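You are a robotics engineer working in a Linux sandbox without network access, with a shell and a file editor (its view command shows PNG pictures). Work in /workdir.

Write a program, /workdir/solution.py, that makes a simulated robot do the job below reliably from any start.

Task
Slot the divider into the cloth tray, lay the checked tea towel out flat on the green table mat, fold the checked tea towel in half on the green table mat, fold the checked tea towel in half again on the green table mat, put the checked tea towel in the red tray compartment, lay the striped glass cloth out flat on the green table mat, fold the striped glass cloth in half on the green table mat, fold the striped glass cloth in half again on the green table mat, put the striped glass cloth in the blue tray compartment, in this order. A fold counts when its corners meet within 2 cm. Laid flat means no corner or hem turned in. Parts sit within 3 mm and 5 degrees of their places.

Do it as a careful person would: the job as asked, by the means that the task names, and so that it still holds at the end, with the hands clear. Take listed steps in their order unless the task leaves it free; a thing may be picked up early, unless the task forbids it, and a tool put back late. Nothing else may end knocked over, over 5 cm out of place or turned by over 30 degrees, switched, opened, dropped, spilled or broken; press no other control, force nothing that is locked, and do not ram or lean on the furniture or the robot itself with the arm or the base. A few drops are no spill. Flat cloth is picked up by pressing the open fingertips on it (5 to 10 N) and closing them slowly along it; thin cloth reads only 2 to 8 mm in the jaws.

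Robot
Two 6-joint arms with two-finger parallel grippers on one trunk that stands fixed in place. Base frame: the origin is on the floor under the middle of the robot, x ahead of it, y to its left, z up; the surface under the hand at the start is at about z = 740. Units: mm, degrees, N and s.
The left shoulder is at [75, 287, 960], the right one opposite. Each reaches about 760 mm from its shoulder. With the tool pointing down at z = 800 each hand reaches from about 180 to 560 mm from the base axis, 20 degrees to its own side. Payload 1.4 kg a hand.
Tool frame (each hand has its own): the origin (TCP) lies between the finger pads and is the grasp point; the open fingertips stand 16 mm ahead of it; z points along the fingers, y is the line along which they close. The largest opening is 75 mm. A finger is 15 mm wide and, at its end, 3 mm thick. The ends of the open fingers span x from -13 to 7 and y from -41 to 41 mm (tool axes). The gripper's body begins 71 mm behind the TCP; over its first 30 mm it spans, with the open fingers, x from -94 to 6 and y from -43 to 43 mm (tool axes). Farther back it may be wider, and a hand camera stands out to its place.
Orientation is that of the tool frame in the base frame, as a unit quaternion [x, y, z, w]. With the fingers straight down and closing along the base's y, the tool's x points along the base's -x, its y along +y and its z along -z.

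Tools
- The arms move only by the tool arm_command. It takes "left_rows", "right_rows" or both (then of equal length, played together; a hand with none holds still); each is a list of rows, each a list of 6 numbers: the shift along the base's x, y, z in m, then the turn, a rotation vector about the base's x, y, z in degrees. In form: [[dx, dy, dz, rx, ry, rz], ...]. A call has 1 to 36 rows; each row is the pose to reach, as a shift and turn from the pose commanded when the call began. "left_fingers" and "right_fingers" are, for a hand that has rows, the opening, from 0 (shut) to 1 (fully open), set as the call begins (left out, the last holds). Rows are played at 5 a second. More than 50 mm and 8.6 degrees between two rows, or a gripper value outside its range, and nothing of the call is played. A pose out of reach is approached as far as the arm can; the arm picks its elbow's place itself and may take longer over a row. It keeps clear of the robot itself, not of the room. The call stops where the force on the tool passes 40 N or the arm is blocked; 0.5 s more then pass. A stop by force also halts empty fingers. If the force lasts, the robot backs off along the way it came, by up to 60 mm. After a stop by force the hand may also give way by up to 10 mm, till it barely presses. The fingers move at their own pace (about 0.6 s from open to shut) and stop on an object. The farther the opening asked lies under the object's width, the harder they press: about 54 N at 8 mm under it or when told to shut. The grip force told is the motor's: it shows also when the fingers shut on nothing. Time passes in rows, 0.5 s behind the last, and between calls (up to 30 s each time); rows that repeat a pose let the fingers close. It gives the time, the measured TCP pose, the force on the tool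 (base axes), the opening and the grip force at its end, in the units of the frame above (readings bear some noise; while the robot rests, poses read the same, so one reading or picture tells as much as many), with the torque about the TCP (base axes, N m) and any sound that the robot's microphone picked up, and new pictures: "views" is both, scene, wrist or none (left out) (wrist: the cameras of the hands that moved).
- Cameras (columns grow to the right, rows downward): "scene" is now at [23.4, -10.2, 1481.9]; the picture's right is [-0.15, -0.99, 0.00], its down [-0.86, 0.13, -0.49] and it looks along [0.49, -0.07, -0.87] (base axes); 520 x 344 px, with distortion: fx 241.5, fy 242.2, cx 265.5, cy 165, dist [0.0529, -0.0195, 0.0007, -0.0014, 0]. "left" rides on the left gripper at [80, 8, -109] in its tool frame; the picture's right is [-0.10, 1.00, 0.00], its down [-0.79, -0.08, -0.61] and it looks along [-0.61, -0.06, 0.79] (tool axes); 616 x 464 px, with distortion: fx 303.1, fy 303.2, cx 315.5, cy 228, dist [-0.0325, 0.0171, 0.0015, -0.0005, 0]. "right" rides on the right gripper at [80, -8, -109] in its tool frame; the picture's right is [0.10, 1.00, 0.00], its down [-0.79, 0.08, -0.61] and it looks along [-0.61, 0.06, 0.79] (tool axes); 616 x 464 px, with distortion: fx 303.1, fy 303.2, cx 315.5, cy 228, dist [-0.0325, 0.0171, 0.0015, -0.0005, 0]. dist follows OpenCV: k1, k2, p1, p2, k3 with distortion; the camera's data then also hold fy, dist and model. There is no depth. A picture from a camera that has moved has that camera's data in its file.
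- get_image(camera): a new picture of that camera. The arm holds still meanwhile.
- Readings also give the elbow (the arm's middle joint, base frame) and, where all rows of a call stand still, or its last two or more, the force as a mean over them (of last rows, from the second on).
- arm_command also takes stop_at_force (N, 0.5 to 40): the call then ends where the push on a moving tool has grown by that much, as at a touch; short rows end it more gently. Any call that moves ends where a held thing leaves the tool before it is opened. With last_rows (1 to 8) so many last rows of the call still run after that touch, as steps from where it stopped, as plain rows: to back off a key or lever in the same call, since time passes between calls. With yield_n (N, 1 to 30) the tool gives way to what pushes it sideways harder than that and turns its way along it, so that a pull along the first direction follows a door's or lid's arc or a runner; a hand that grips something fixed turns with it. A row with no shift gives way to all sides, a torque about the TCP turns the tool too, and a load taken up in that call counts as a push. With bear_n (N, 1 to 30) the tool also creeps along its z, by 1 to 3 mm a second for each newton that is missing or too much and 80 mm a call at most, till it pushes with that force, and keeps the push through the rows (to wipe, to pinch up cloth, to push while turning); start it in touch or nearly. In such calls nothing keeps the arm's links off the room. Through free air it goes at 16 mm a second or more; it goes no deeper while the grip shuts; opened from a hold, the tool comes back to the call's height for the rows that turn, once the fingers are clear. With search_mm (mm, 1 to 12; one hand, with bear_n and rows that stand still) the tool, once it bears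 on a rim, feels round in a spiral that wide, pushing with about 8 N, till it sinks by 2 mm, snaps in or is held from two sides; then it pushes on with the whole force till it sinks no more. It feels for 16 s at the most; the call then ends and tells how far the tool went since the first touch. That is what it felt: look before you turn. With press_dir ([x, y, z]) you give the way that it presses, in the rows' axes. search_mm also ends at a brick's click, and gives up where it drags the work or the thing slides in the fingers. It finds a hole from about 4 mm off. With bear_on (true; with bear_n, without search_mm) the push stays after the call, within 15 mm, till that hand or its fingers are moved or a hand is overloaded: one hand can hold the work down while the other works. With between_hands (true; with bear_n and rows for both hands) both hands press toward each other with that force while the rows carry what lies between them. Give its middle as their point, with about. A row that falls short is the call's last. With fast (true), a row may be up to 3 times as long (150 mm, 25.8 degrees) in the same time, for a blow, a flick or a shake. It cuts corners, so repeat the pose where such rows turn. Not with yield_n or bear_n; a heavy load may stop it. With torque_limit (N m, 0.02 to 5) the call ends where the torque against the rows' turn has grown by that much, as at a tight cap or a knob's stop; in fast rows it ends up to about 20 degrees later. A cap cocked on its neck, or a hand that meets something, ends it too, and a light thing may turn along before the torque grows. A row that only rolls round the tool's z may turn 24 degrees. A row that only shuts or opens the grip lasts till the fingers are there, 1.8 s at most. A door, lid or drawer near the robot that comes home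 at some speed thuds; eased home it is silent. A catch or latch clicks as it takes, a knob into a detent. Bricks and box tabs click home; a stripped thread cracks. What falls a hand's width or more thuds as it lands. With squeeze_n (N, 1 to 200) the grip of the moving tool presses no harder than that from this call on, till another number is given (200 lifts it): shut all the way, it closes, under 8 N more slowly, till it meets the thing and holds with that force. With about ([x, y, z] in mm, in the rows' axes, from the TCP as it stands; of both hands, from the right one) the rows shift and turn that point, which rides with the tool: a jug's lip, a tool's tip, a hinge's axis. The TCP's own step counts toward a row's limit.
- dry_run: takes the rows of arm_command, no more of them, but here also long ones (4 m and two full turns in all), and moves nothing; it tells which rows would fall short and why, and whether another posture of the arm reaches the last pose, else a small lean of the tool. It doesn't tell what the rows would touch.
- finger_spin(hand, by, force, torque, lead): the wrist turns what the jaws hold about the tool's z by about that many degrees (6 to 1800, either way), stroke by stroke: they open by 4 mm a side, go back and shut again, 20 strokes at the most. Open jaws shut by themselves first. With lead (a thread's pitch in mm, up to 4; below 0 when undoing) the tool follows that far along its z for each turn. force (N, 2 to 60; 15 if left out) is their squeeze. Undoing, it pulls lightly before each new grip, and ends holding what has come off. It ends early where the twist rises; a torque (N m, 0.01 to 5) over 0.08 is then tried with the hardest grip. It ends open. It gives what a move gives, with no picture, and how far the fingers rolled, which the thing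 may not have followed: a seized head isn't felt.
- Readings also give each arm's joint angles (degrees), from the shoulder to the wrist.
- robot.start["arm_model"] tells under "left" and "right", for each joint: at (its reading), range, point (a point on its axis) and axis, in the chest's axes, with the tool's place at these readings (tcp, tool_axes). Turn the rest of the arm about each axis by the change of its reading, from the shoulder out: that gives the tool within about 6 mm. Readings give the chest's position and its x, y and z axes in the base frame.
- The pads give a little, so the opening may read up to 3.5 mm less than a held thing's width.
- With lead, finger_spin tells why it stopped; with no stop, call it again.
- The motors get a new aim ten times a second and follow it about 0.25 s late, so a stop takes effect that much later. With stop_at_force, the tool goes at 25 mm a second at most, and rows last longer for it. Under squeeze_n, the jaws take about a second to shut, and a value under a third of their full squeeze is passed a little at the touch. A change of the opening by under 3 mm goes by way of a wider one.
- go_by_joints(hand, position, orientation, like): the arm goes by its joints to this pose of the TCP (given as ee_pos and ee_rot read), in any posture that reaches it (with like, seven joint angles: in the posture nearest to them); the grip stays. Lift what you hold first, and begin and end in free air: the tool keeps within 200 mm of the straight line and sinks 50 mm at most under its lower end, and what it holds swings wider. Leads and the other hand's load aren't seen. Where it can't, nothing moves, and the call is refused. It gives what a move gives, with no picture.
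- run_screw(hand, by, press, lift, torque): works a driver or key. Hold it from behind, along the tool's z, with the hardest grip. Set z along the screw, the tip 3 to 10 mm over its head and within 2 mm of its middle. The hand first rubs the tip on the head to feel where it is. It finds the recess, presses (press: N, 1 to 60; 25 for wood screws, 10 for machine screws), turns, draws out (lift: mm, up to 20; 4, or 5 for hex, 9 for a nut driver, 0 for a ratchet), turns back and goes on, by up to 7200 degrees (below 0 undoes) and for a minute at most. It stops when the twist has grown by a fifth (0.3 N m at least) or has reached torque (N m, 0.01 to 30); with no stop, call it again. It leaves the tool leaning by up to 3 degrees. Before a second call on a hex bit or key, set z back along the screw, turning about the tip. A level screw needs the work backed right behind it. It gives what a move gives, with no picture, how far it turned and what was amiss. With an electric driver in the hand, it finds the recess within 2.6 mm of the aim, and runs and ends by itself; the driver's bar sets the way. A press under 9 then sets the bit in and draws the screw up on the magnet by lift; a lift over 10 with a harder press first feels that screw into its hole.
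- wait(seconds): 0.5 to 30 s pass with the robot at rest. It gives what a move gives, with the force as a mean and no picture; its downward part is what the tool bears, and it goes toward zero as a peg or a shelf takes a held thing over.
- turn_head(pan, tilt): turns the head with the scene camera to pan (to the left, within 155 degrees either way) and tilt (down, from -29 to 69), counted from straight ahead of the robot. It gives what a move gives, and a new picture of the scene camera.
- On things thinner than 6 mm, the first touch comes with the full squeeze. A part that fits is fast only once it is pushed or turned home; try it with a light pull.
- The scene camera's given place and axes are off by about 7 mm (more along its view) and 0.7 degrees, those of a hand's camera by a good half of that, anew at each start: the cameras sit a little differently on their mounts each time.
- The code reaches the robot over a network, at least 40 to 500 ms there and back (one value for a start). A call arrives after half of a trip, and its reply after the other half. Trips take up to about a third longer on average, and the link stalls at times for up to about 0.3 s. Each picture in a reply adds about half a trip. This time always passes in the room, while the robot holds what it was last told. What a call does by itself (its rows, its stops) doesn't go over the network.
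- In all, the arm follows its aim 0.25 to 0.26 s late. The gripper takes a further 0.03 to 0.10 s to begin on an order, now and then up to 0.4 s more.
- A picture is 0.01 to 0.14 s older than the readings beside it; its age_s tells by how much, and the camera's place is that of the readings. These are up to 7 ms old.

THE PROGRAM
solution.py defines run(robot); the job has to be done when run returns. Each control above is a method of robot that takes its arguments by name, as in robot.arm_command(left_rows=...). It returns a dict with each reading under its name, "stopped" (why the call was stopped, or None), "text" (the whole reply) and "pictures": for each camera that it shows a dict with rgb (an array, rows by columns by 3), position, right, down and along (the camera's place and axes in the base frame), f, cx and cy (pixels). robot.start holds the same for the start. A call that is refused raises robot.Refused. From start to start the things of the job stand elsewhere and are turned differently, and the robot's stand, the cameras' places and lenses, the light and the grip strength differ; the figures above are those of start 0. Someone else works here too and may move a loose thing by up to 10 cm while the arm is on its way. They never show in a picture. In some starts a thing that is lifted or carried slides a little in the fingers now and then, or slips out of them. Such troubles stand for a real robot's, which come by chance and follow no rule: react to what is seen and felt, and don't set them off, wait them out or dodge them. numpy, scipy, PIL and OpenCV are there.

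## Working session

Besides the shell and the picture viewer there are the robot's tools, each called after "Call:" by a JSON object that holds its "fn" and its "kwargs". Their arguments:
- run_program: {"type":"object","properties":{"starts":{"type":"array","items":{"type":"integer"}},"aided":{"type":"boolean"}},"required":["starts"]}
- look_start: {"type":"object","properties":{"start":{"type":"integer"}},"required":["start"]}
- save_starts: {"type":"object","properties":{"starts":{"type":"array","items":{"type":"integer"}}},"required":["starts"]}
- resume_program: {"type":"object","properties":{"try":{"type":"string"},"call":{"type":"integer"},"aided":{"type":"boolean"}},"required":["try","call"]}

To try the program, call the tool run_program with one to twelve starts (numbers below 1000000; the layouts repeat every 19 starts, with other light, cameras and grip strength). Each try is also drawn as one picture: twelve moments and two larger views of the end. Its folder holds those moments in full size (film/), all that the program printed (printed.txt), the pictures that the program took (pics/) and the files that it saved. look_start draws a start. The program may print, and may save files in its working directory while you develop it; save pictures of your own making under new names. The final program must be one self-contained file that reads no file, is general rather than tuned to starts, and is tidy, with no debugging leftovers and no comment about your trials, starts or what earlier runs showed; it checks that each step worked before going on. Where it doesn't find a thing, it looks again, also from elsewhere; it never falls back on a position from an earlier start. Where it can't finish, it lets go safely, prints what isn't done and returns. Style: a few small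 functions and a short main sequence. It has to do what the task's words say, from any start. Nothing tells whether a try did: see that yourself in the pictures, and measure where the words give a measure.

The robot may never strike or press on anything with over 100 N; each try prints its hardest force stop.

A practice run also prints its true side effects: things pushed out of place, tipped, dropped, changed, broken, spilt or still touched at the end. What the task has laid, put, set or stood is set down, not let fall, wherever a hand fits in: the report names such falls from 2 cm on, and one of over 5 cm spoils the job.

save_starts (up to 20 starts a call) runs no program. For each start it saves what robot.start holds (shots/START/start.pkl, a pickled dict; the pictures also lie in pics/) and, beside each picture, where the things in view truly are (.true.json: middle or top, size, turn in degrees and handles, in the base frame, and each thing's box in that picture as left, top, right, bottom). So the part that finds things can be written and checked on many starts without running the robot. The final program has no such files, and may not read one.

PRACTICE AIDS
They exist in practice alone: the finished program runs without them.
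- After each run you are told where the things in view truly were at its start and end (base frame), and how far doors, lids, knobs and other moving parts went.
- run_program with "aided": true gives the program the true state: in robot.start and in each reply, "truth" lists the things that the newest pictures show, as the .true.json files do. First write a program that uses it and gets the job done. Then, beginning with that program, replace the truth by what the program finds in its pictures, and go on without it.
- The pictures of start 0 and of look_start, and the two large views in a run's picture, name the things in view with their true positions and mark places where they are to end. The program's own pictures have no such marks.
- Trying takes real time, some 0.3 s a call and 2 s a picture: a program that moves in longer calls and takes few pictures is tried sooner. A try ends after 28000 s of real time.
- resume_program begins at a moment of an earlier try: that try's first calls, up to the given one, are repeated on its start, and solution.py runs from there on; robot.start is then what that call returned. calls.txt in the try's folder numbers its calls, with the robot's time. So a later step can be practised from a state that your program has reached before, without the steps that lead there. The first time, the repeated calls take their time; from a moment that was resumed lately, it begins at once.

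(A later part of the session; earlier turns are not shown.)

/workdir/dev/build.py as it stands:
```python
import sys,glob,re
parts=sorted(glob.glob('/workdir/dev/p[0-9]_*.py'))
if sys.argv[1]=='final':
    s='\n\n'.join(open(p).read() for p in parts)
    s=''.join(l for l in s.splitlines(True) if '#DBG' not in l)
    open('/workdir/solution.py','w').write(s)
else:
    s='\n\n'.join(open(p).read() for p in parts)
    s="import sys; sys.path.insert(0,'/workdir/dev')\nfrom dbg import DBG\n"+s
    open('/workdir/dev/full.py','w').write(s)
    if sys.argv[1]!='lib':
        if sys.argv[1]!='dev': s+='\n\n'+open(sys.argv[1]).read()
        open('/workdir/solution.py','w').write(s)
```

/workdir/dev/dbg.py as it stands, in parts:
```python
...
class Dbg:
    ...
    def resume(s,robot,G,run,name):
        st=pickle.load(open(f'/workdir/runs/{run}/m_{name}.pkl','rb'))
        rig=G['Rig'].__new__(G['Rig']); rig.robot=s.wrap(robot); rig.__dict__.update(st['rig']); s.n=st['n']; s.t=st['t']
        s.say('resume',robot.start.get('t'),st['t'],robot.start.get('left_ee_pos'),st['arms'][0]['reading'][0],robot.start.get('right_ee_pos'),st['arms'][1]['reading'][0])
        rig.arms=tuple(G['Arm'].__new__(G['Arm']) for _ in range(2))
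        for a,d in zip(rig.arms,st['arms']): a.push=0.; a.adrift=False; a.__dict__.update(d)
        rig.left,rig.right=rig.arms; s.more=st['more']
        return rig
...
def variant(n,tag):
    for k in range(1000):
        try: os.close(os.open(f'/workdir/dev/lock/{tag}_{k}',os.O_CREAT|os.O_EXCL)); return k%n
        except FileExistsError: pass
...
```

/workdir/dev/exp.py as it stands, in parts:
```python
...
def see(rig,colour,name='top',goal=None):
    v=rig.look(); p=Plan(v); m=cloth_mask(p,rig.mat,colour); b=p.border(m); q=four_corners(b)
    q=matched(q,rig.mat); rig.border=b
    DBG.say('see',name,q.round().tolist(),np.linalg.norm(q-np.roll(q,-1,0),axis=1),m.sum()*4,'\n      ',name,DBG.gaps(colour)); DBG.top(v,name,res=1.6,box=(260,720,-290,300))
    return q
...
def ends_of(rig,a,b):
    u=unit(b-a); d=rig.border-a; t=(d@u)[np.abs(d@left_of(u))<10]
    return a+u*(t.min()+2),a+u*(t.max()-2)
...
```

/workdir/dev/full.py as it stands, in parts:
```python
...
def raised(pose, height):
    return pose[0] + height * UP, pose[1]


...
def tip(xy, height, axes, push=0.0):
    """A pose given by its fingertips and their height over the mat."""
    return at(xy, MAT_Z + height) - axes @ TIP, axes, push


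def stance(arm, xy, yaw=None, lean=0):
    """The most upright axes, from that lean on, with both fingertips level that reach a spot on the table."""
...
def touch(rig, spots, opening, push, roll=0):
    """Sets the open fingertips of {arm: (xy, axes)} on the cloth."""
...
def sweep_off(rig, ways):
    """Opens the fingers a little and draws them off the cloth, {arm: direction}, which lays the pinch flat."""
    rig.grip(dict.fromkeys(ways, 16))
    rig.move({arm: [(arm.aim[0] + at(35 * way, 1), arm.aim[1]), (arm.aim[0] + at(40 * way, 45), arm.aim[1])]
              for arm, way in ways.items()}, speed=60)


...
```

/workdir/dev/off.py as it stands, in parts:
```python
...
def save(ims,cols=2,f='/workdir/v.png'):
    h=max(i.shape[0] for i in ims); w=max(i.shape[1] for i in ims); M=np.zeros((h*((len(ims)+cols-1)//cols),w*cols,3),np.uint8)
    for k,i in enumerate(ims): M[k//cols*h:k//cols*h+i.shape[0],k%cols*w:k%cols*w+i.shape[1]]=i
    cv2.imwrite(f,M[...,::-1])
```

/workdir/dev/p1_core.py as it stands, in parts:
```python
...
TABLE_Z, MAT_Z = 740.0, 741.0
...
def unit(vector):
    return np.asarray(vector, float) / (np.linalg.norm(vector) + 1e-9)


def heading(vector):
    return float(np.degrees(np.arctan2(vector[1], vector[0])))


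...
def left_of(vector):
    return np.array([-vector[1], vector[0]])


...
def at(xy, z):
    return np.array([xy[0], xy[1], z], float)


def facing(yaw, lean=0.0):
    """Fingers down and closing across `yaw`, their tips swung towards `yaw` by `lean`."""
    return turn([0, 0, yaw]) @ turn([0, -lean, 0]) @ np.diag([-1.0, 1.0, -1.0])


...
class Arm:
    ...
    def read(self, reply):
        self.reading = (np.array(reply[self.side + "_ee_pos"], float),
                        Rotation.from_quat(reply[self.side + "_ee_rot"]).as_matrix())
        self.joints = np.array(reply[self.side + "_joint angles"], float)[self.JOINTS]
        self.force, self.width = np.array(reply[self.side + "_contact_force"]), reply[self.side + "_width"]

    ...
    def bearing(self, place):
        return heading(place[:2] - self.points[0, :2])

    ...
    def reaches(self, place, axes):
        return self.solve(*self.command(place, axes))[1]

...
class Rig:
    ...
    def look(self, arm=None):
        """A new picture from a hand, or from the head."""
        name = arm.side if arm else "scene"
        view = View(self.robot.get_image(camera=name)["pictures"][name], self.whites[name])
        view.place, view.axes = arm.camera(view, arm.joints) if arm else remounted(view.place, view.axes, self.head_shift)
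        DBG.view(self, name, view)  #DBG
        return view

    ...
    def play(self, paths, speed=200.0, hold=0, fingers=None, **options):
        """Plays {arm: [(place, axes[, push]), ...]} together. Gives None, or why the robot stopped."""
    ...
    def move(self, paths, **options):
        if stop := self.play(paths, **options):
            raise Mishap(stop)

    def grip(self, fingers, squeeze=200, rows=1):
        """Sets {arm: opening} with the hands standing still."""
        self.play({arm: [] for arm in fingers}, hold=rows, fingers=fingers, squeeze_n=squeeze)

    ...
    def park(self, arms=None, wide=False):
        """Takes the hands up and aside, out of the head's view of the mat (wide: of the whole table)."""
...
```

```bash
cd /workdir; PER=3 python3 dev/rows.py 029 'fetch' 0.8 0,2,4,6,7; cp v.png v1.png; python3 dev/rows.py 029 'fetch|half|quarter|cuq|put' 0.7 1,3,5,9,10; grep -h "VARIANT\|half TRUE\|quarter TRUE\|put TRUE" runs/029_start{1,3,5,9,10}/log.txt | cut -c1-170; grep -h "pinch.grip" runs/029_start{0,10}/log.txt | cut -c1-170
```

```text
(885, 460)
(1152, 1005)
[53 81s] VARIANT 8
       half TRUE pairs [[-19, 180], [-6, -179]] all 359 top 766.0 c [[327, -51], [346, -231], [631, -200], [637, -21]]
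       quarter TRUE pairs [[-142, -16], [-99, 10]] all 249 top 772.0 c [[349, -31], [360, -227], [459, -237], [491, -15]]
[150 350s] put TRUE pairs [[-191, 63], [155, -46]] all 269 top 797.0 c [[467, -455], [658, -518], [684, -328], [529, -282]]
[53 78s] VARIANT 6
       half TRUE pairs [[-47, 155], [21, -196]] all 346 top 772.0 c [[295, -48], [342, -203], [619, -166], [598, 30]]
       quarter TRUE pairs [[-143, -45], [-133, -52]] all 242 top 787.0 c [[312, -36], [365, -216], [498, -164], [455, 9]]
[149 340s] put TRUE pairs [[-93, 36], [102, -13]] all 233 top 783.0 c [[538, -512], [631, -548], [670, -337], [568, -324]]
[53 70s] VARIANT 0
       half TRUE pairs [[-30, 168], [3, -193]] all 366 top 773.0 c [[282, -32], [312, -200], [602, -166], [599, 27]]
       quarter TRUE pairs [[-145, -33], [-181, -22]] all 272 top 793.0 c [[306, -6], [341, -194], [522, -172], [451, 27]]
[147 300s] put TRUE pairs [[-147, 92], [135, -80]] all 255 top 801.0 c [[549, -417], [696, -509], [762, -344], [627, -264]]
[53 69s] VARIANT 2
       half TRUE pairs [[6, 201], [-17, -182]] all 364 top 761.0 c [[341, -18], [335, -219], [624, -204], [641, -22]]
       quarter TRUE pairs [[-146, -6], [-197, 1]] all 281 top 789.0 c [[372, -19], [375, -215], [572, -216], [518, -13]]
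[129 267s] put TRUE pairs [[-102, 18], [-84, -12]] all 212 top 811.0 c [[645, -308], [647, -513], [731, -501], [747, -326]]
[53 66s] VARIANT 4
       half TRUE pairs [[-27, 172], [-22, -181]] all 360 top 766.0 c [[301, -50], [328, -222], [600, -196], [622, -15]]
[59 84s]   . pinch.grip |r [328.4 213.2 760.4] e[-2.5 -1.7 -0. ] Fz7 w2.5 t0.4 
[60 85s]   . pinch.grip |r [328.4 213.2 760.4] e[-2.5 -1.7 -0. ] Fz8 w2.5 t0.4 
[68 108s]   . pinch.grip |l [260.6  37.3 774.5] e[ 0.3  1.2 14.4] Fz1 w0.0 t-0.1 |r [ 356.9 -148.8  761. ] e[-0.4 -0.8  0.9] Fz2 w2.6 t-0.5 
[69 109s]   . pinch.grip |l [260.6  37.3 774.5] e[ 0.3  1.2 14.4] Fz0 w0.0 t-0.1 |r [ 357.2 -149.2  761. ] e[-0.1 -1.2  0.8] Fz2 w2.1 t-0.3 
[59 79s]   . pinch.grip |l [553.  233.2 755.8] e[-0.7  4.6 -3.2] Fz6 w10.8 t1.2 
[60 81s]   . pinch.grip |l [552.  232.4 755.5] e[-1.7  3.8 -3.5] Fz5 w2.7 t1.0 
[68 108s]   . pinch.grip |l [413.   69.2 758.7] e[-2.2 -2.3 -1.4] Fz5 w4.1 t-0.4 |r [ 365.3 -219.4  759.9] e[-1.8  2.4 -0.2] Fz7 w5.3 t0.9 
[69 109s]   . pinch.grip |l [413.   69.2 758.8] e[-2.2 -2.3 -1.3] Fz5 w3.2 t-0.4 |r [ 365.5 -219.4  760. ] e[-1.6  2.4 -0.1] Fz8 w1.8 t0.9 
[109 202s]   . pinch.grip |r [570.9 -19.1 759.4] e[-1.5 -0.7 -1. ] Fz7 w2.4 t-0.2 
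[110 203s]   . pinch.grip |r [571.  -19.1 759.2] e[-1.5 -0.7 -1.1] Fz7 w2.1 t-0.1 
[115 216s]   . pinch.grip |l [354.8 -26.8 760.1] e[-0.8  5.9 -0.3] Fz6 w2.7 t1.7 
[116 217s]   . pinch.grip |l [354.9 -26.8 760.1] e[-0.7  5.9 -0.3] Fz8 w1.7 t1.7 
[127 248s]   . pinch.grip |l [467.3 -31.3 759.5] e[-0.   3.1 -1. ] Fz7 w14.0 t-0.1 |r [ 480.2 -188.1  759.9] e[ 0.1 -1.  -0.6] Fz7 w4.6 t0.4 
[128 250s]   . pinch.grip |l [466.3 -31.9 760. ] e[-1.   2.5 -0.5] Fz8 w0.0 t-0.2 |r [ 480.4 -187.6  759.8] e[ 0.3 -0.5 -0.6] Fz7 w1.9 t0.3 
```

View /workdir/v1.png

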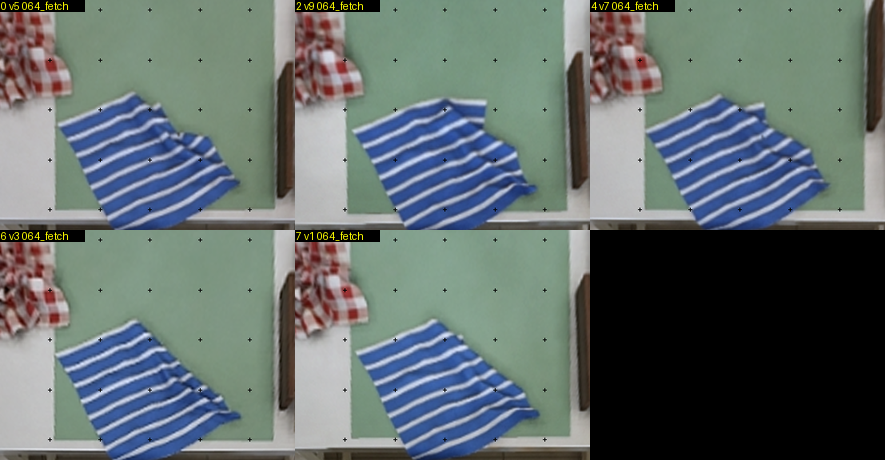

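View /workdir/v.png

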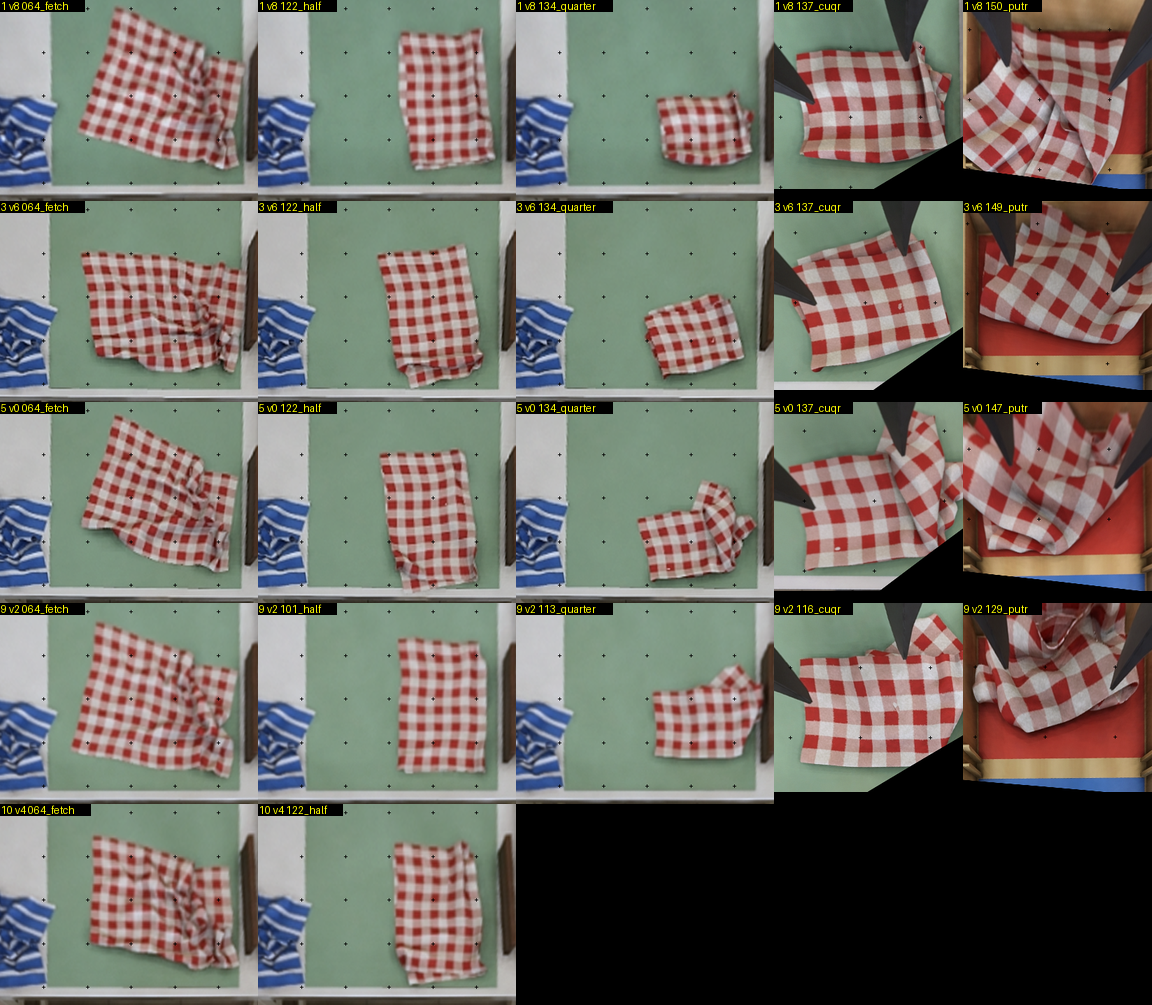

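```bash
cd /workdir; for s in 1 3 5 9; do echo == $s; awk '/MARK half/{f=1} /MARK quarter/{f=0} f' runs/029_start$s/log.txt | grep "pinch.grip\|lay_by\|!" | cut -c1-150; done; for s in 0 1 3 8; do awk '/MARK half/{f=1} /MARK quarter/{f=0} f' runs/020_start$s/log.txt | grep "pinch.grip" | tail -1| cut -c1-150; done; ls runs/029_start9/film; python3 - <<'E'
from PIL import Image
import glob
print(Image.open(sorted(glob.glob('/workdir/runs/029_start9/film/*'))[0]).size)
E
```

```text
== 1
[127 280s]   . pinch.grip |l [492.5 -42.3 760.6] e[-0.9 -1.   0.1] Fz8 w5.7 t-0.2 |r [ 498.6 -203.2  759. ] e[-2.2 -1.2 -1.5] Fz7 w2.4 t0.2 
[128 282s]   . pinch.grip |l [492.5 -42.3 760.6] e[-0.9 -1.   0.1] Fz7 w5.7 t-0.2 |r [ 498.6 -203.1  759. ] e[-2.2 -1.  -1.5] Fz6 w1.8 t0.2 
[129 287s]   . lay_by_crease |l [562.4 -42.1 915.1] e[-0.1 -2.8 -0.1] Fz1 w5.5 t15.5 |r [ 567.5 -200.4  916.5] e[-1.3  0.8  1.3] Fz-3 w1.8 t-3.8 
[130 292s]   . lay_by_crease |l [392.4 -49.4 766.1] e[ 4.3 -1.3  2.6] Fz-0 w5.5 t0.6 |r [ 399.  -206.4  765.4] e[ 4.7 -0.4  1.9] Fz1 w1.8 t-1.2 
== 3
[127 279s]   . pinch.grip |l [450.2 -18.2 760.9] e[-1.1  2.   0.4] Fz8 w10.5 t0.0 |r [ 479.8 -172.7  759.6] e[-1.3 -1.5 -0.9] Fz7 w6.0 t0.5 
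[128 281s]   . pinch.grip |l [450.4 -18.1 760.8] e[-1.   2.1  0.3] Fz7 w3.6 t-0.1 |r [ 479.9 -172.7  759.6] e[-1.3 -1.5 -0.9] Fz7 w6.0 t0.5 
[129 286s]   . lay_by_crease |l [516.9  -5.  912.1] e[-0.3  0.1  0.7] Fz1 w3.6 t2.9 |r [ 545.2 -159.2  911.8] e[-2.8  1.8  0.3] Fz-1 w2.1 t-7.8 
[130 290s]   . lay_by_crease |l [357.7 -42.6 767.6] e[ 7.  -2.6  4.1] Fz1 w3.4 t0.8 |r [ 384.6 -191.5  765.6] e[4.  0.5 2.1] Fz1 w2.2 t-0.6 
== 5
[127 251s]   . pinch.grip |l [448.3 -13.4 761.2] e[-3.   2.5  0.7] Fz8 w2.7 t-0.5 |r [ 453.6 -170.7  760.4] e[-1.2 -2.2 -0. ] Fz8 w2.1 t0.4 
[128 252s]   . pinch.grip |l [448.3 -13.6 761.3] e[-3.   2.3  0.8] Fz7 w2.3 t-0.3 |r [ 453.6 -170.7  760.4] e[-1.2 -2.2 -0. ] Fz7 w2.1 t0.4 
[129 257s]   . lay_by_crease |l [516.3 -11.2 913.9] e[-2.   0.8  1.4] Fz-0 w2.3 t6.1 |r [ 523.6 -166.6  914.5] e[0.7 3.3 2.1] Fz-1 w2.0 t0.1 
[130 262s]   . lay_by_crease |l [349.7 -19.3 764.7] e[ 2.5 -0.4  1.3] Fz0 w2.3 t0.3 |r [ 358.5 -171.1  764.3] e[6.9 1.7 0.8] Fz1 w2.0 t-0.9 
== 9
[106 207s]   . pinch.grip |l [485.  -41.7 760.3] e[-3.2  1.6 -0.2] Fz8 w2.7 t-0.8 |r [ 478.9 -200.1  759.5] e[ 0.1 -1.  -1. ] Fz7 w2.5 t0.1 
[107 208s]   . pinch.grip |l [484.7 -42.1 760.3] e[-3.5  1.2 -0.2] Fz7 w2.1 t-0.6 |r [ 478.9 -200.1  759.5] e[ 0.1 -1.  -1. ] Fz7 w2.5 t0.1 
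[108 213s]   . lay_by_crease |l [554.9 -44.1 914.6] e[-2.5  1.2 -0. ] Fz-1 w2.1 t19.3 |r [ 547.7 -204.5  915.9] e[-0.9 -0.1  1.3] Fz-1 w2.3 t-0.1 
[109 218s]   . lay_by_crease |l [392.9 -42.  769. ] e[ 9.3 -4.2  5.5] Fz2 w2.1 t1.7 |r [ 379.1 -192.7  763.3] e[ 4.   0.2 -0.1] Fz-1 w2.3 t-0.5 
[114 216s]   . pinch.grip |l [477.4  -3.6 761.8] e[-2.8  1.7  1.3] F[ 0.3 -0.3  7.7] w4.6 |r [ 479.5 -161.5  760. ] e[-0.4 -2.4 -0.4] F[ 0.1 -0.2  6.9
[114 242s]   . pinch.grip |l [456.7  -7.4 761. ] e[0.1 3.  0.6] F[-0.6  0.4  7.4] w3.1 |r [ 462.5 -160.1  759.4] e[-0.3 -0.4 -1.1] F[-1.6  0.3  5. ] w
[110 227s]   . pinch.grip |l [468.  -17.5 760.5] e[-2.3  1.1  0.1] F[-0.7  0.7  6.7] w2.8 |r [ 464.1 -158.7  759.6] e[-3.2 -2.8 -0.8] F[-1.3  0.8  7.9
[109 187s]   . pinch.grip |l [460.4   2.3 760.5] e[-2.7  1.5  0. ] F[-1.5  1.4  7. ] w2.2 |r [ 466.6 -152.   760. ] e[-0.1  0.1 -0.5] F[0.6 0.  6.9] w
00_0s.png
01_16s.png
02_42s.png
03_60s.png
04_69s.png
05_95s.png
06_107s.png
07_137s.png
08_165s.png
09_192s.png
10_241s.png
11_267s.png
(640, 400)
```

View /workdir/runs/029_start9/film.png

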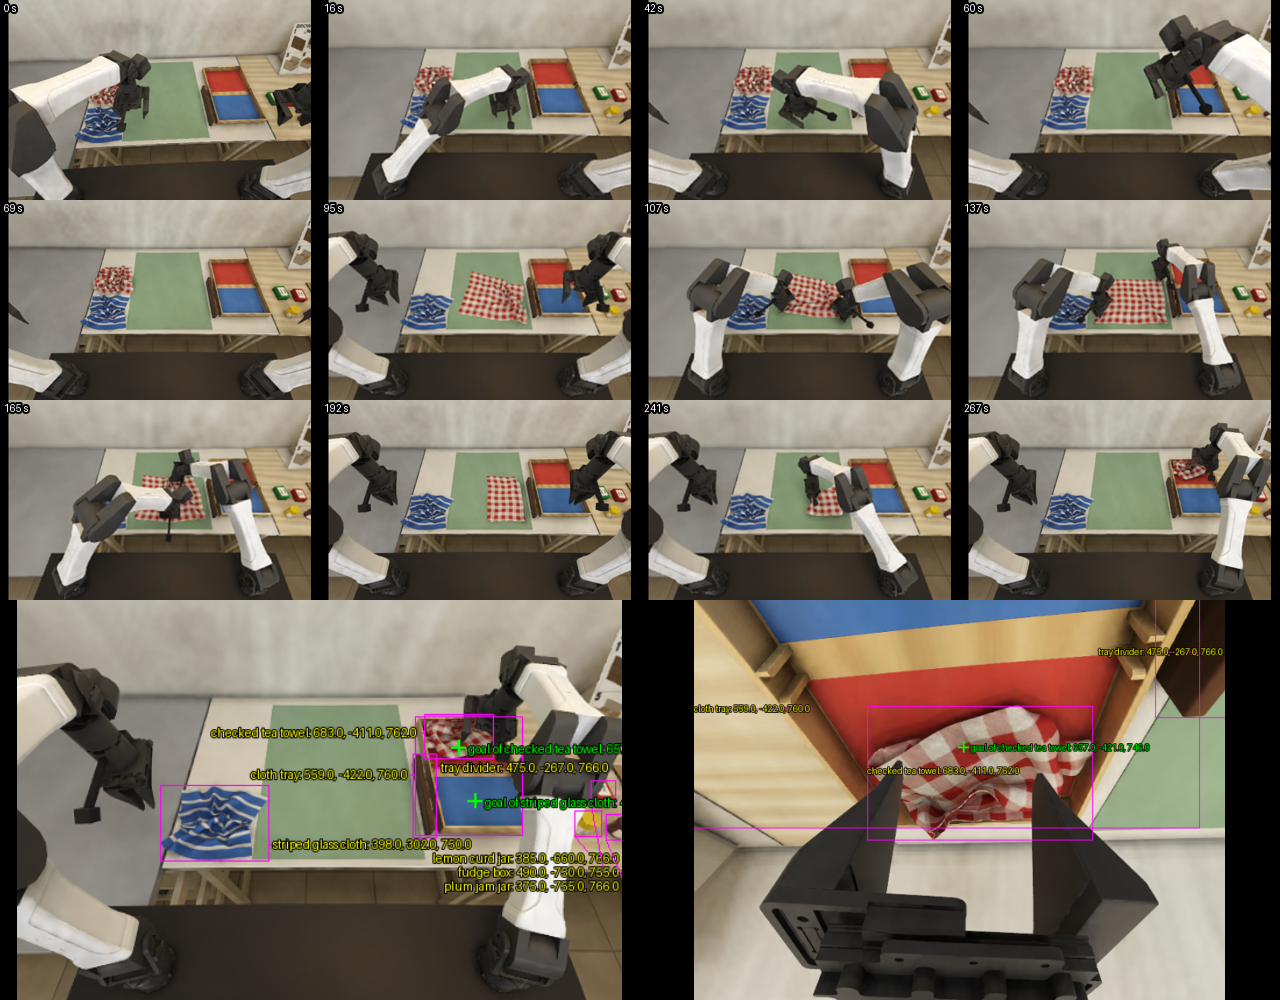

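```bash
cd /workdir; python3 - <<'E'
from PIL import Image
import glob
ims=[]
for s in (1,3,9):
    fs=sorted(glob.glob(f'runs/029_start{s}/x_*scene.png')); i=Image.open(fs[-1]).crop((280,20,470,210)).resize((380,380),Image.LANCZOS); ims.append(i)
    i=Image.open(sorted(glob.glob(f'runs/029_start{s}/x_*right.png'))[-2]).resize((504,380)); ims.append(i)
M=Image.new('RGB',(884,1140))
for k,i in enumerate(ims): M.paste(i,(380*(k%2),380*(k//2)))
M.save('v.png')
E
for s in 1 3 9; do grep " put |" runs/029_start$s/log.txt | cut -c1-120; done
```

```text
[143 334s]   . put |r [ 551.  -505.6 1035.9] e[0.8 0.6 1.6] Fz-2 w2.3 t9.2 
[144 336s]   . put |r [ 551.1 -505.7 1035.9] e[0.9 0.5 1.6] Fz-3 w2.3 t9.2 
[146 344s]   . put |r [ 669.2 -363.4  774.7] e[-1.  -0.9 -0.3] Fz0 w2.3 t15.0 
[148 347s]   . put |r [ 670.3 -364.3  844.7] e[ 0.1 -1.8 -0.3] Fz-0 w30.4 t15.5 
[143 326s]   . put |r [ 662.3 -357.8 1029.2] e[-1.4  1.2 -2.1] Fz-2 w3.3 t23.4 
[145 335s]   . put |r [ 549.9 -500.2  778.1] e[1.9 2.4 3.1] Fz1 w3.3 t4.1 
[147 338s]   . put |r [ 546.5 -500.6  840.8] e[-1.5  2.  -4.2] Fz-1 w30.3 t4.5 
[122 252s]   . put |r [ 659.9 -497.2 1002.6] e[-3.   4.5 -1.8] Fz-2 w2.7 t-13.6 
[123 253s]   . put |r [ 659.9 -497.2 1002.6] e[-3.   4.5 -1.8] Fz-0 w2.7 t-13.6 
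[125 261s]   . put |r [ 664.8 -346.   779.5] e[ 1.4 -1.7  4.5] Fz0 w2.8 t-2.5 
[127 264s]   . put |r [ 662.7 -345.7  843.1] e[-0.7 -1.5 -1.9] Fz1 w30.0 t-2.2 
```

View /workdir/v.png

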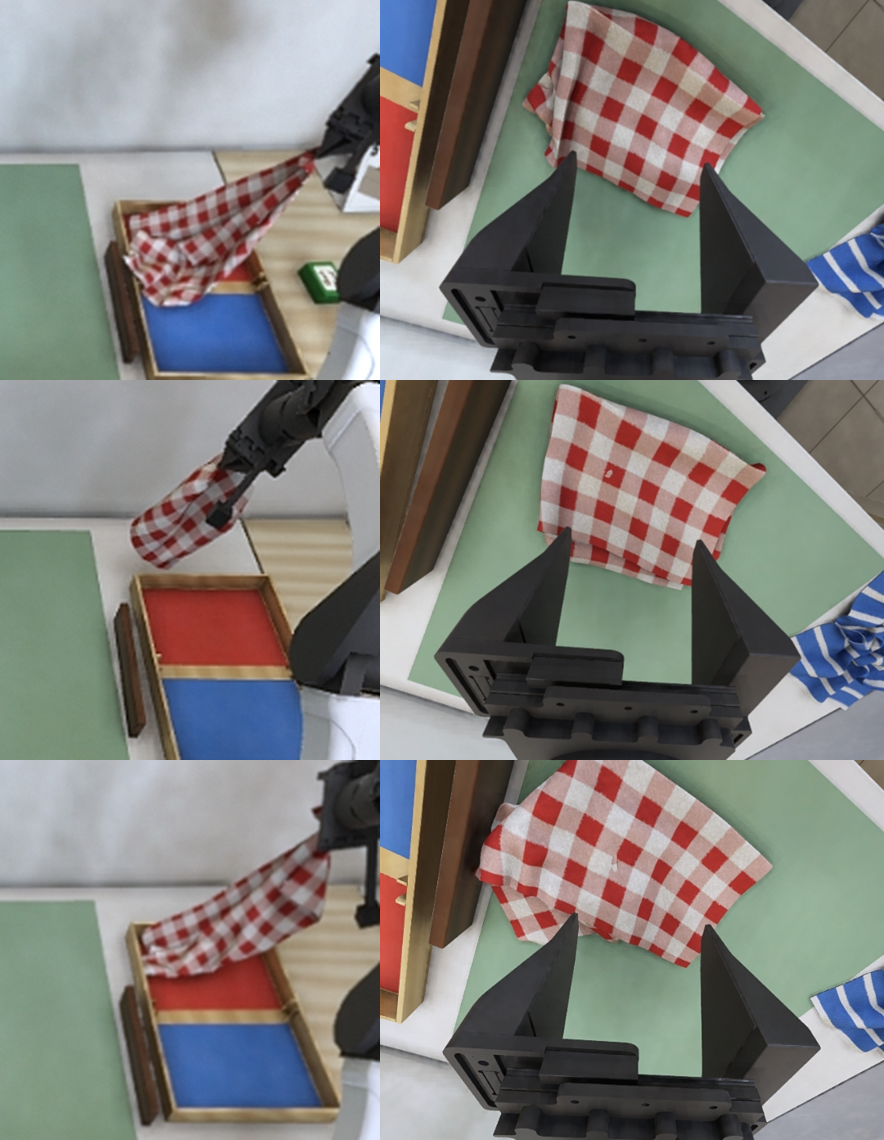

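```bash
cd /workdir; python3 dev/rows.py 025-027 'half|cu|100_left' 0.7
```

```text
(997, 849)
```

View /workdir/v.png

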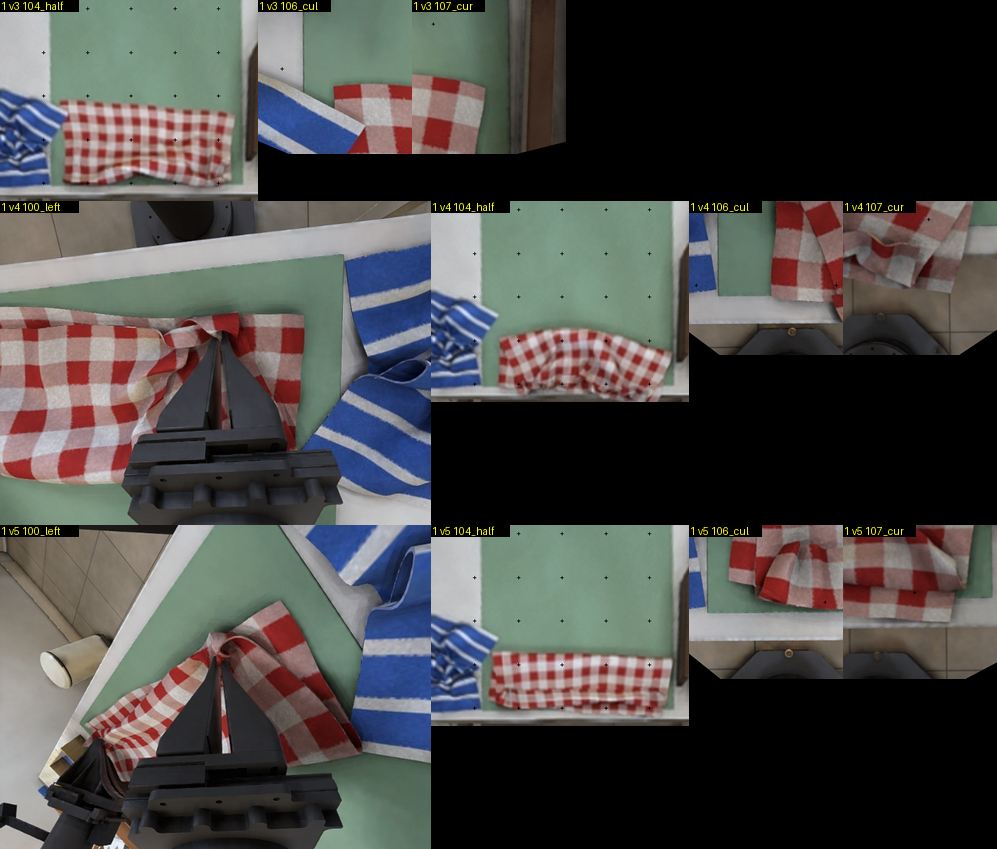

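```bash
cd /workdir; grep MARK runs/029_start9/log.txt; cat >> dev/exp.py <<'E'
def guarded(f):
    def g(robot):
        try: f(robot)
        except Exception:
            import traceback; DBG.say('CRASH',traceback.format_exc()[-900:])
    return g
def crop(rig,name,box=(170,50,380,230)):
    v=rig.look(); DBG.img(name,cv2.resize(v.rgb[box[1]:box[3],box[0]:box[2]],None,fx=1.6,fy=1.6,interpolation=cv2.INTER_CUBIC))
def over(rig,xy,name,arm=None,r=140):
    arm=arm or rig.right
    for lean in range(-30,60,4):
        ax=facing(arm.bearing(xy),lean); cam=ax@arm.mount[1]
        place=at(xy,MAT_Z)-cam@unit([0,-0.3,1])*330-ax@arm.mount[0]
        if arm.reaches(place,ax): break
    rig.play({arm:[raised(arm.aim,40),(place,ax)]},hold=2,fingers={arm:75})
    DBG.top(rig.look(arm),name,res=1.,z=745,box=(int(xy[0])-r,int(xy[0])+r,int(xy[1])-r,int(xy[1])+r))
E
cat > dev/e10.py <<'E'
exec(open('/workdir/dev/exp.py').read())
def f2(rig,q,o,dl,dr,path,spread=2,push=7):
    L,R=rig.arms; a,b=ends_of(rig,(q[1]+q[2])/2,(q[0]+q[3])/2); u=unit(b-a); lay=-left_of(u); half=150
    spots={h:(xy,stance(h,xy,heading(h.sign*u),24)) for h,xy in((L,a+dl*u),(R,b-dr*u))}
    touch(rig,spots,o,push); rig.grip({L:0,R:0},squeeze=6,rows=8); rig.grip({L:0,R:0},squeeze=50)
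    def carry(*steps,**k): rig.move({h:[tip(xy+ah*half*lay-h.sign*sp*u,z,ax) for ah,z,sp in steps] for h,(xy,ax) in spots.items()},**k)
    carry((0,25,0),(0,50,spread),(0,half+5,spread),(path[0][0],half+5,spread),speed=100,hold=3); crop(rig,'hang')
    carry(*[(ah,z*half,spread) for ah,z in path[1:]],(path[-1][0]+.1,5,0),speed=80,hold=1)
    sweep_off(rig,dict.fromkeys(spots,lay))
@guarded
def run(robot):
    V=DBG.variant(99,'e')
    rig=DBG.resume(robot,globals(),'029_start9','half'); DBG.watch=''; L,R=rig.arms; DBG.say('VARIANT',V)
    q=see(rig,'red')
    P0=[(-.45,1),(-.32,.86),(.35,.23),(.6,.07)]; P1=[(-.9,1),(-.85,.88),(-.3,.8),(.35,.23),(.6,.07)]
    [lambda:f2(rig,q,72,24,24,P0),lambda:f2(rig,q,72,24,12,P1),lambda:f2(rig,q,72,24,45,P1),lambda:f2(rig,q,72,24,24,P1,6,12)][V]()
    rig.park([L]); over(rig,q.mean(0),'quarter')
E
python3 dev/build.py dev/e10.py
```

```text
[53 69s] MARK cal call 53 real 146
[84 145s] MARK flat call 84 real 480
[102 193s] MARK half call 102 real 668
[114 227s] MARK quarter call 114 real 825
```

Call:
{"fn": "resume_program", "kwargs": {"try": "029_start9", "call": 102}}

```text
start 9: the program ran to its end; ended at 230 s after 14 calls; force stops 0; side effects: none; picture: runs/030_start9/film.png
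truly, at the start (base frame, mm): cloth tray middle [559.0, -422.0, 760.0], turned -90.0 degrees; tray divider middle [475.0, -267.0, 766.0], turned 0.0 degrees; checked tea towel middle [607.0, 301.0, 754.0]; green table mat top [575.0, -30.0, 741.0], turned -90.0 degrees; red tray compartment top [657.0, -421.0, 746.0], turned -90.0 degrees; striped glass cloth middle [398.0, 305.0, 750.0]; blue tray compartment top [461.0, -422.0, 746.0], turned -90.0 degrees; lemon curd jar middle [385.0, -660.0, 766.0], turned -90.0 degrees; plum jam jar middle [375.0, -755.0, 766.0], turned -90.0 degrees; shortbread box middle [505.0, -660.0, 756.0], turned 3.0 degrees; fudge box middle [490.0, -750.0, 755.0], turned -4.0 degrees
truly, at the end (base frame, mm): cloth tray middle [559.0, -422.0, 760.0], turned -90.0 degrees; tray divider middle [475.0, -267.0, 766.0], turned 0.0 degrees; checked tea towel middle [379.0, -116.0, 748.0]; green table mat top [575.0, -30.0, 741.0], turned -90.0 degrees; red tray compartment top [657.0, -421.0, 746.0], turned -90.0 degrees; striped glass cloth middle [399.0, 301.0, 750.0]
```

Call:
{"fn": "resume_program", "kwargs": {"try": "029_start9", "call": 102}}

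```text
start 9: the program ran to its end; ended at 233 s after 14 calls; force stops 0; side effects: none; picture: runs/031_start9/film.png
truly, at the start (base frame, mm): cloth tray middle [559.0, -422.0, 760.0], turned -90.0 degrees; tray divider middle [475.0, -267.0, 766.0], turned 0.0 degrees; checked tea towel middle [607.0, 301.0, 754.0]; green table mat top [575.0, -30.0, 741.0], turned -90.0 degrees; red tray compartment top [657.0, -421.0, 746.0], turned -90.0 degrees; striped glass cloth middle [398.0, 305.0, 750.0]; blue tray compartment top [461.0, -422.0, 746.0], turned -90.0 degrees; lemon curd jar middle [385.0, -660.0, 766.0], turned -90.0 degrees; plum jam jar middle [375.0, -755.0, 766.0], turned -90.0 degrees; shortbread box middle [505.0, -660.0, 756.0], turned 3.0 degrees; fudge box middle [490.0, -750.0, 755.0], turned -4.0 degrees
truly, at the end (base frame, mm): cloth tray middle [559.0, -422.0, 760.0], turned -90.0 degrees; tray divider middle [475.0, -267.0, 766.0], turned 0.0 degrees; checked tea towel middle [371.0, -121.0, 748.0]; green table mat top [575.0, -30.0, 741.0], turned -90.0 degrees; striped glass cloth middle [399.0, 301.0, 750.0]
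```

Call:
{"fn": "resume_program", "kwargs": {"try": "029_start9", "call": 102}}

```text
start 9: the program ran to its end; ended at 237 s after 14 calls; force stops 0; side effects: none; picture: runs/032_start9/film.png
truly, at the start (base frame, mm): cloth tray middle [559.0, -422.0, 760.0], turned -90.0 degrees; tray divider middle [475.0, -267.0, 766.0], turned 0.0 degrees; checked tea towel middle [607.0, 301.0, 754.0]; green table mat top [575.0, -30.0, 741.0], turned -90.0 degrees; red tray compartment top [657.0, -421.0, 746.0], turned -90.0 degrees; striped glass cloth middle [398.0, 305.0, 750.0]; blue tray compartment top [461.0, -422.0, 746.0], turned -90.0 degrees; lemon curd jar middle [385.0, -660.0, 766.0], turned -90.0 degrees; plum jam jar middle [375.0, -755.0, 766.0], turned -90.0 degrees; shortbread box middle [505.0, -660.0, 756.0], turned 3.0 degrees; fudge box middle [490.0, -750.0, 755.0], turned -4.0 degrees
truly, at the end (base frame, mm): cloth tray middle [559.0, -422.0, 760.0], turned -90.0 degrees; tray divider middle [475.0, -267.0, 766.0], turned 0.0 degrees; checked tea towel middle [383.0, -110.0, 747.0]; green table mat top [575.0, -30.0, 741.0], turned -90.0 degrees; striped glass cloth middle [399.0, 301.0, 750.0]
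```

Call:
{"fn": "resume_program", "kwargs": {"try": "029_start9", "call": 102}}

```text
start 9: the program ran to its end; ended at 238 s after 14 calls; force stops 0; side effects: none; picture: runs/033_start9/film.png
truly, at the start (base frame, mm): cloth tray middle [559.0, -422.0, 760.0], turned -90.0 degrees; tray divider middle [475.0, -267.0, 766.0], turned 0.0 degrees; checked tea towel middle [607.0, 301.0, 754.0]; green table mat top [575.0, -30.0, 741.0], turned -90.0 degrees; red tray compartment top [657.0, -421.0, 746.0], turned -90.0 degrees; striped glass cloth middle [398.0, 305.0, 750.0]; blue tray compartment top [461.0, -422.0, 746.0], turned -90.0 degrees; lemon curd jar middle [385.0, -660.0, 766.0], turned -90.0 degrees; plum jam jar middle [375.0, -755.0, 766.0], turned -90.0 degrees; shortbread box middle [505.0, -660.0, 756.0], turned 3.0 degrees; fudge box middle [490.0, -750.0, 755.0], turned -4.0 degrees
truly, at the end (base frame, mm): cloth tray middle [559.0, -422.0, 760.0], turned -90.0 degrees; tray divider middle [475.0, -267.0, 766.0], turned 0.0 degrees; checked tea towel middle [387.0, -118.0, 746.0]; green table mat top [575.0, -30.0, 741.0], turned -90.0 degrees; striped glass cloth middle [399.0, 301.0, 750.0]
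```

```bash
cd /workdir; PER=1 python3 dev/rows.py 030-033 'top|hang|quarter' 1; grep -h "f2.grip\|CRASH" runs/03[0-3]*/log.txt | cut -c1-150
```

```text
(985, 1152)
[107 206s]   . f2.grip |l [458.  -15.4 759.2] e[-0.8  1.1 -1.3] Fz6 w5.2 t-0.1 |r [ 476.7 -174.9  759.5] e[-2.5 -1.5 -0.9] Fz6 w8.2 t0.8 
[108 207s]   . f2.grip |l [458.  -15.4 759.2] e[-0.8  1.1 -1.3] Fz6 w5.2 t-0.1 |r [ 476.7 -174.9  759.5] e[-2.5 -1.5 -0.9] Fz8 w8.2 t0.8 
[107 206s]   . f2.grip |l [460.  -15.5 759.2] e[-0.   1.1 -1.2] Fz6 w5.2 t0.2 |r [ 481.5 -186.2  759.4] e[ 1.  -0.7 -1.1] Fz6 w4.4 t-0.1 
[108 208s]   . f2.grip |l [459.9 -15.8 759.3] e[-0.1  0.8 -1.1] Fz7 w3.8 t0.3 |r [ 481.5 -186.2  759.4] e[ 1.  -0.7 -1.1] Fz7 w3.8 t-0.1 
[107 206s]   . f2.grip |l [460.5 -15.9 759.5] e[ 0.1  0.9 -1. ] Fz7 w5.1 t0.0 |r [ 476.1 -153.4  759.6] e[-0.8 -1.1 -0.9] Fz7 w11.9 t0.3 
[108 208s]   . f2.grip |l [460.7 -15.7 759.5] e[ 0.3  1.1 -0.9] Fz8 w3.8 t0.3 |r [ 474.6 -153.2  759.7] e[-2.2 -0.9 -0.8] Fz7 w3.8 t0.8 
[107 207s]   . f2.grip |l [458.6 -14.6 758.2] e[-1.5  1.9 -2.3] Fz11 w5.2 t0.0 |r [ 477.9 -174.   758.6] e[-1.3 -0.5 -1.9] Fz12 w18.9 t0.2 
[108 208s]   . f2.grip |l [459.2 -14.4 758.2] e[-0.9  2.1 -2.2] Fz11 w3.9 t0.0 |r [ 481.6 -174.8  761.4] e[ 2.4 -1.3  0.9] Fz12 w3.1 t-0.3 
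```

View /workdir/v.png

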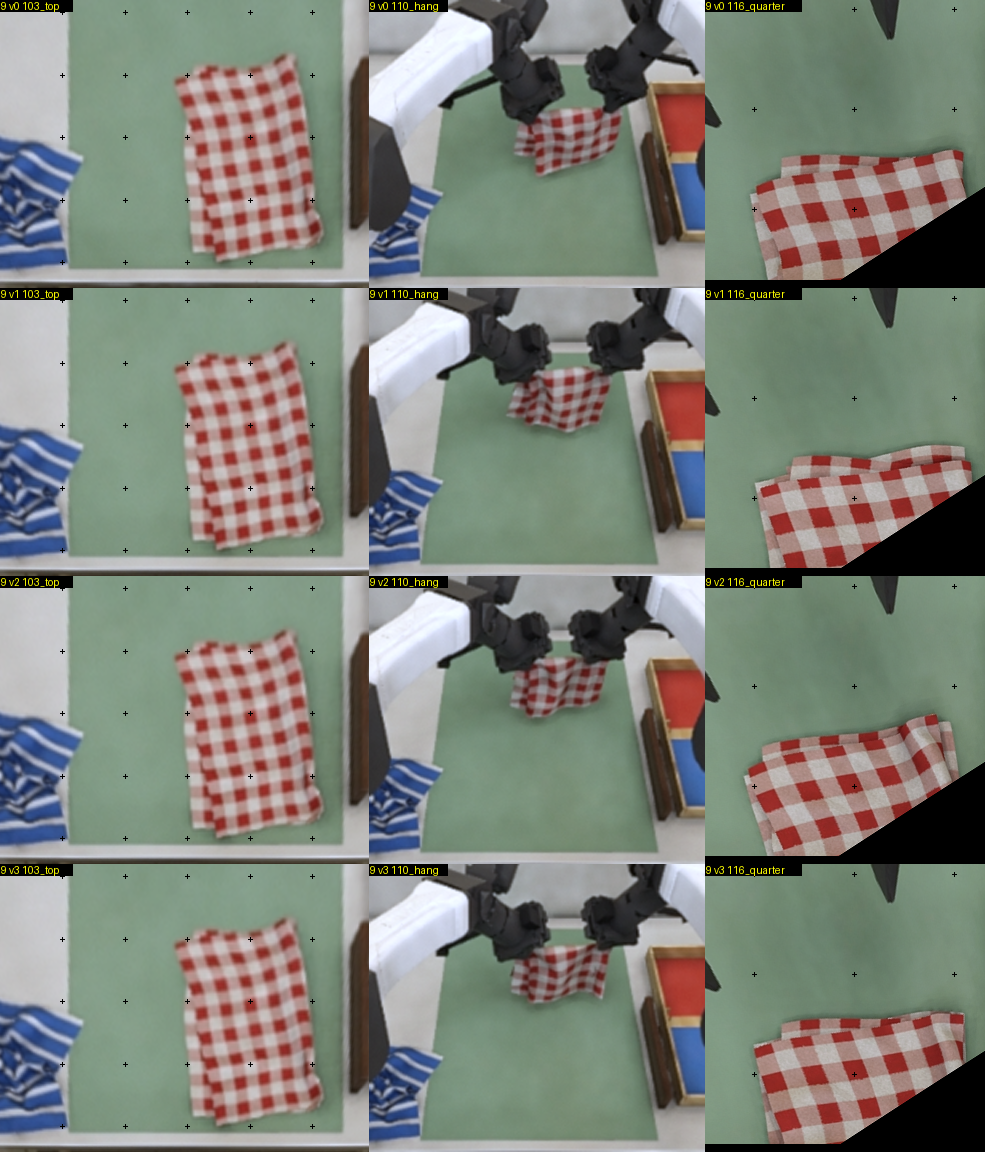

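```bash
cd /workdir; python3 dev/rows.py 029 '_sm' 0.62 1,3,5,9,10; for s in 1 3 5 10; do grep -h "see sm" runs/029_start$s/log.txt | tail -1| cut -c1-170; done
```

```text
(1140, 890)
[104 208s] see sm [[630.0, -230.0], [622.0, 154.0], [318.0, 146.0], [343.0, -252.0]] [384.1 304.1 398.6 287.9] 121080 
[104 212s] see sm [[614.0, -220.0], [606.0, 175.0], [346.0, 156.0], [314.0, -220.0]] [394.9 261.  377.1 299.8] 107568 
[104 190s] see sm [[616.0, -204.0], [576.0, 181.0], [309.0, 161.0], [316.0, -218.0]] [387.3 267.3 379.6 300.2] 111160 
[104 188s] see sm [[633.0, -212.0], [588.0, 183.0], [332.0, 154.0], [330.0, -225.0]] [398.3 257.9 378.8 303.8] 107964 
```

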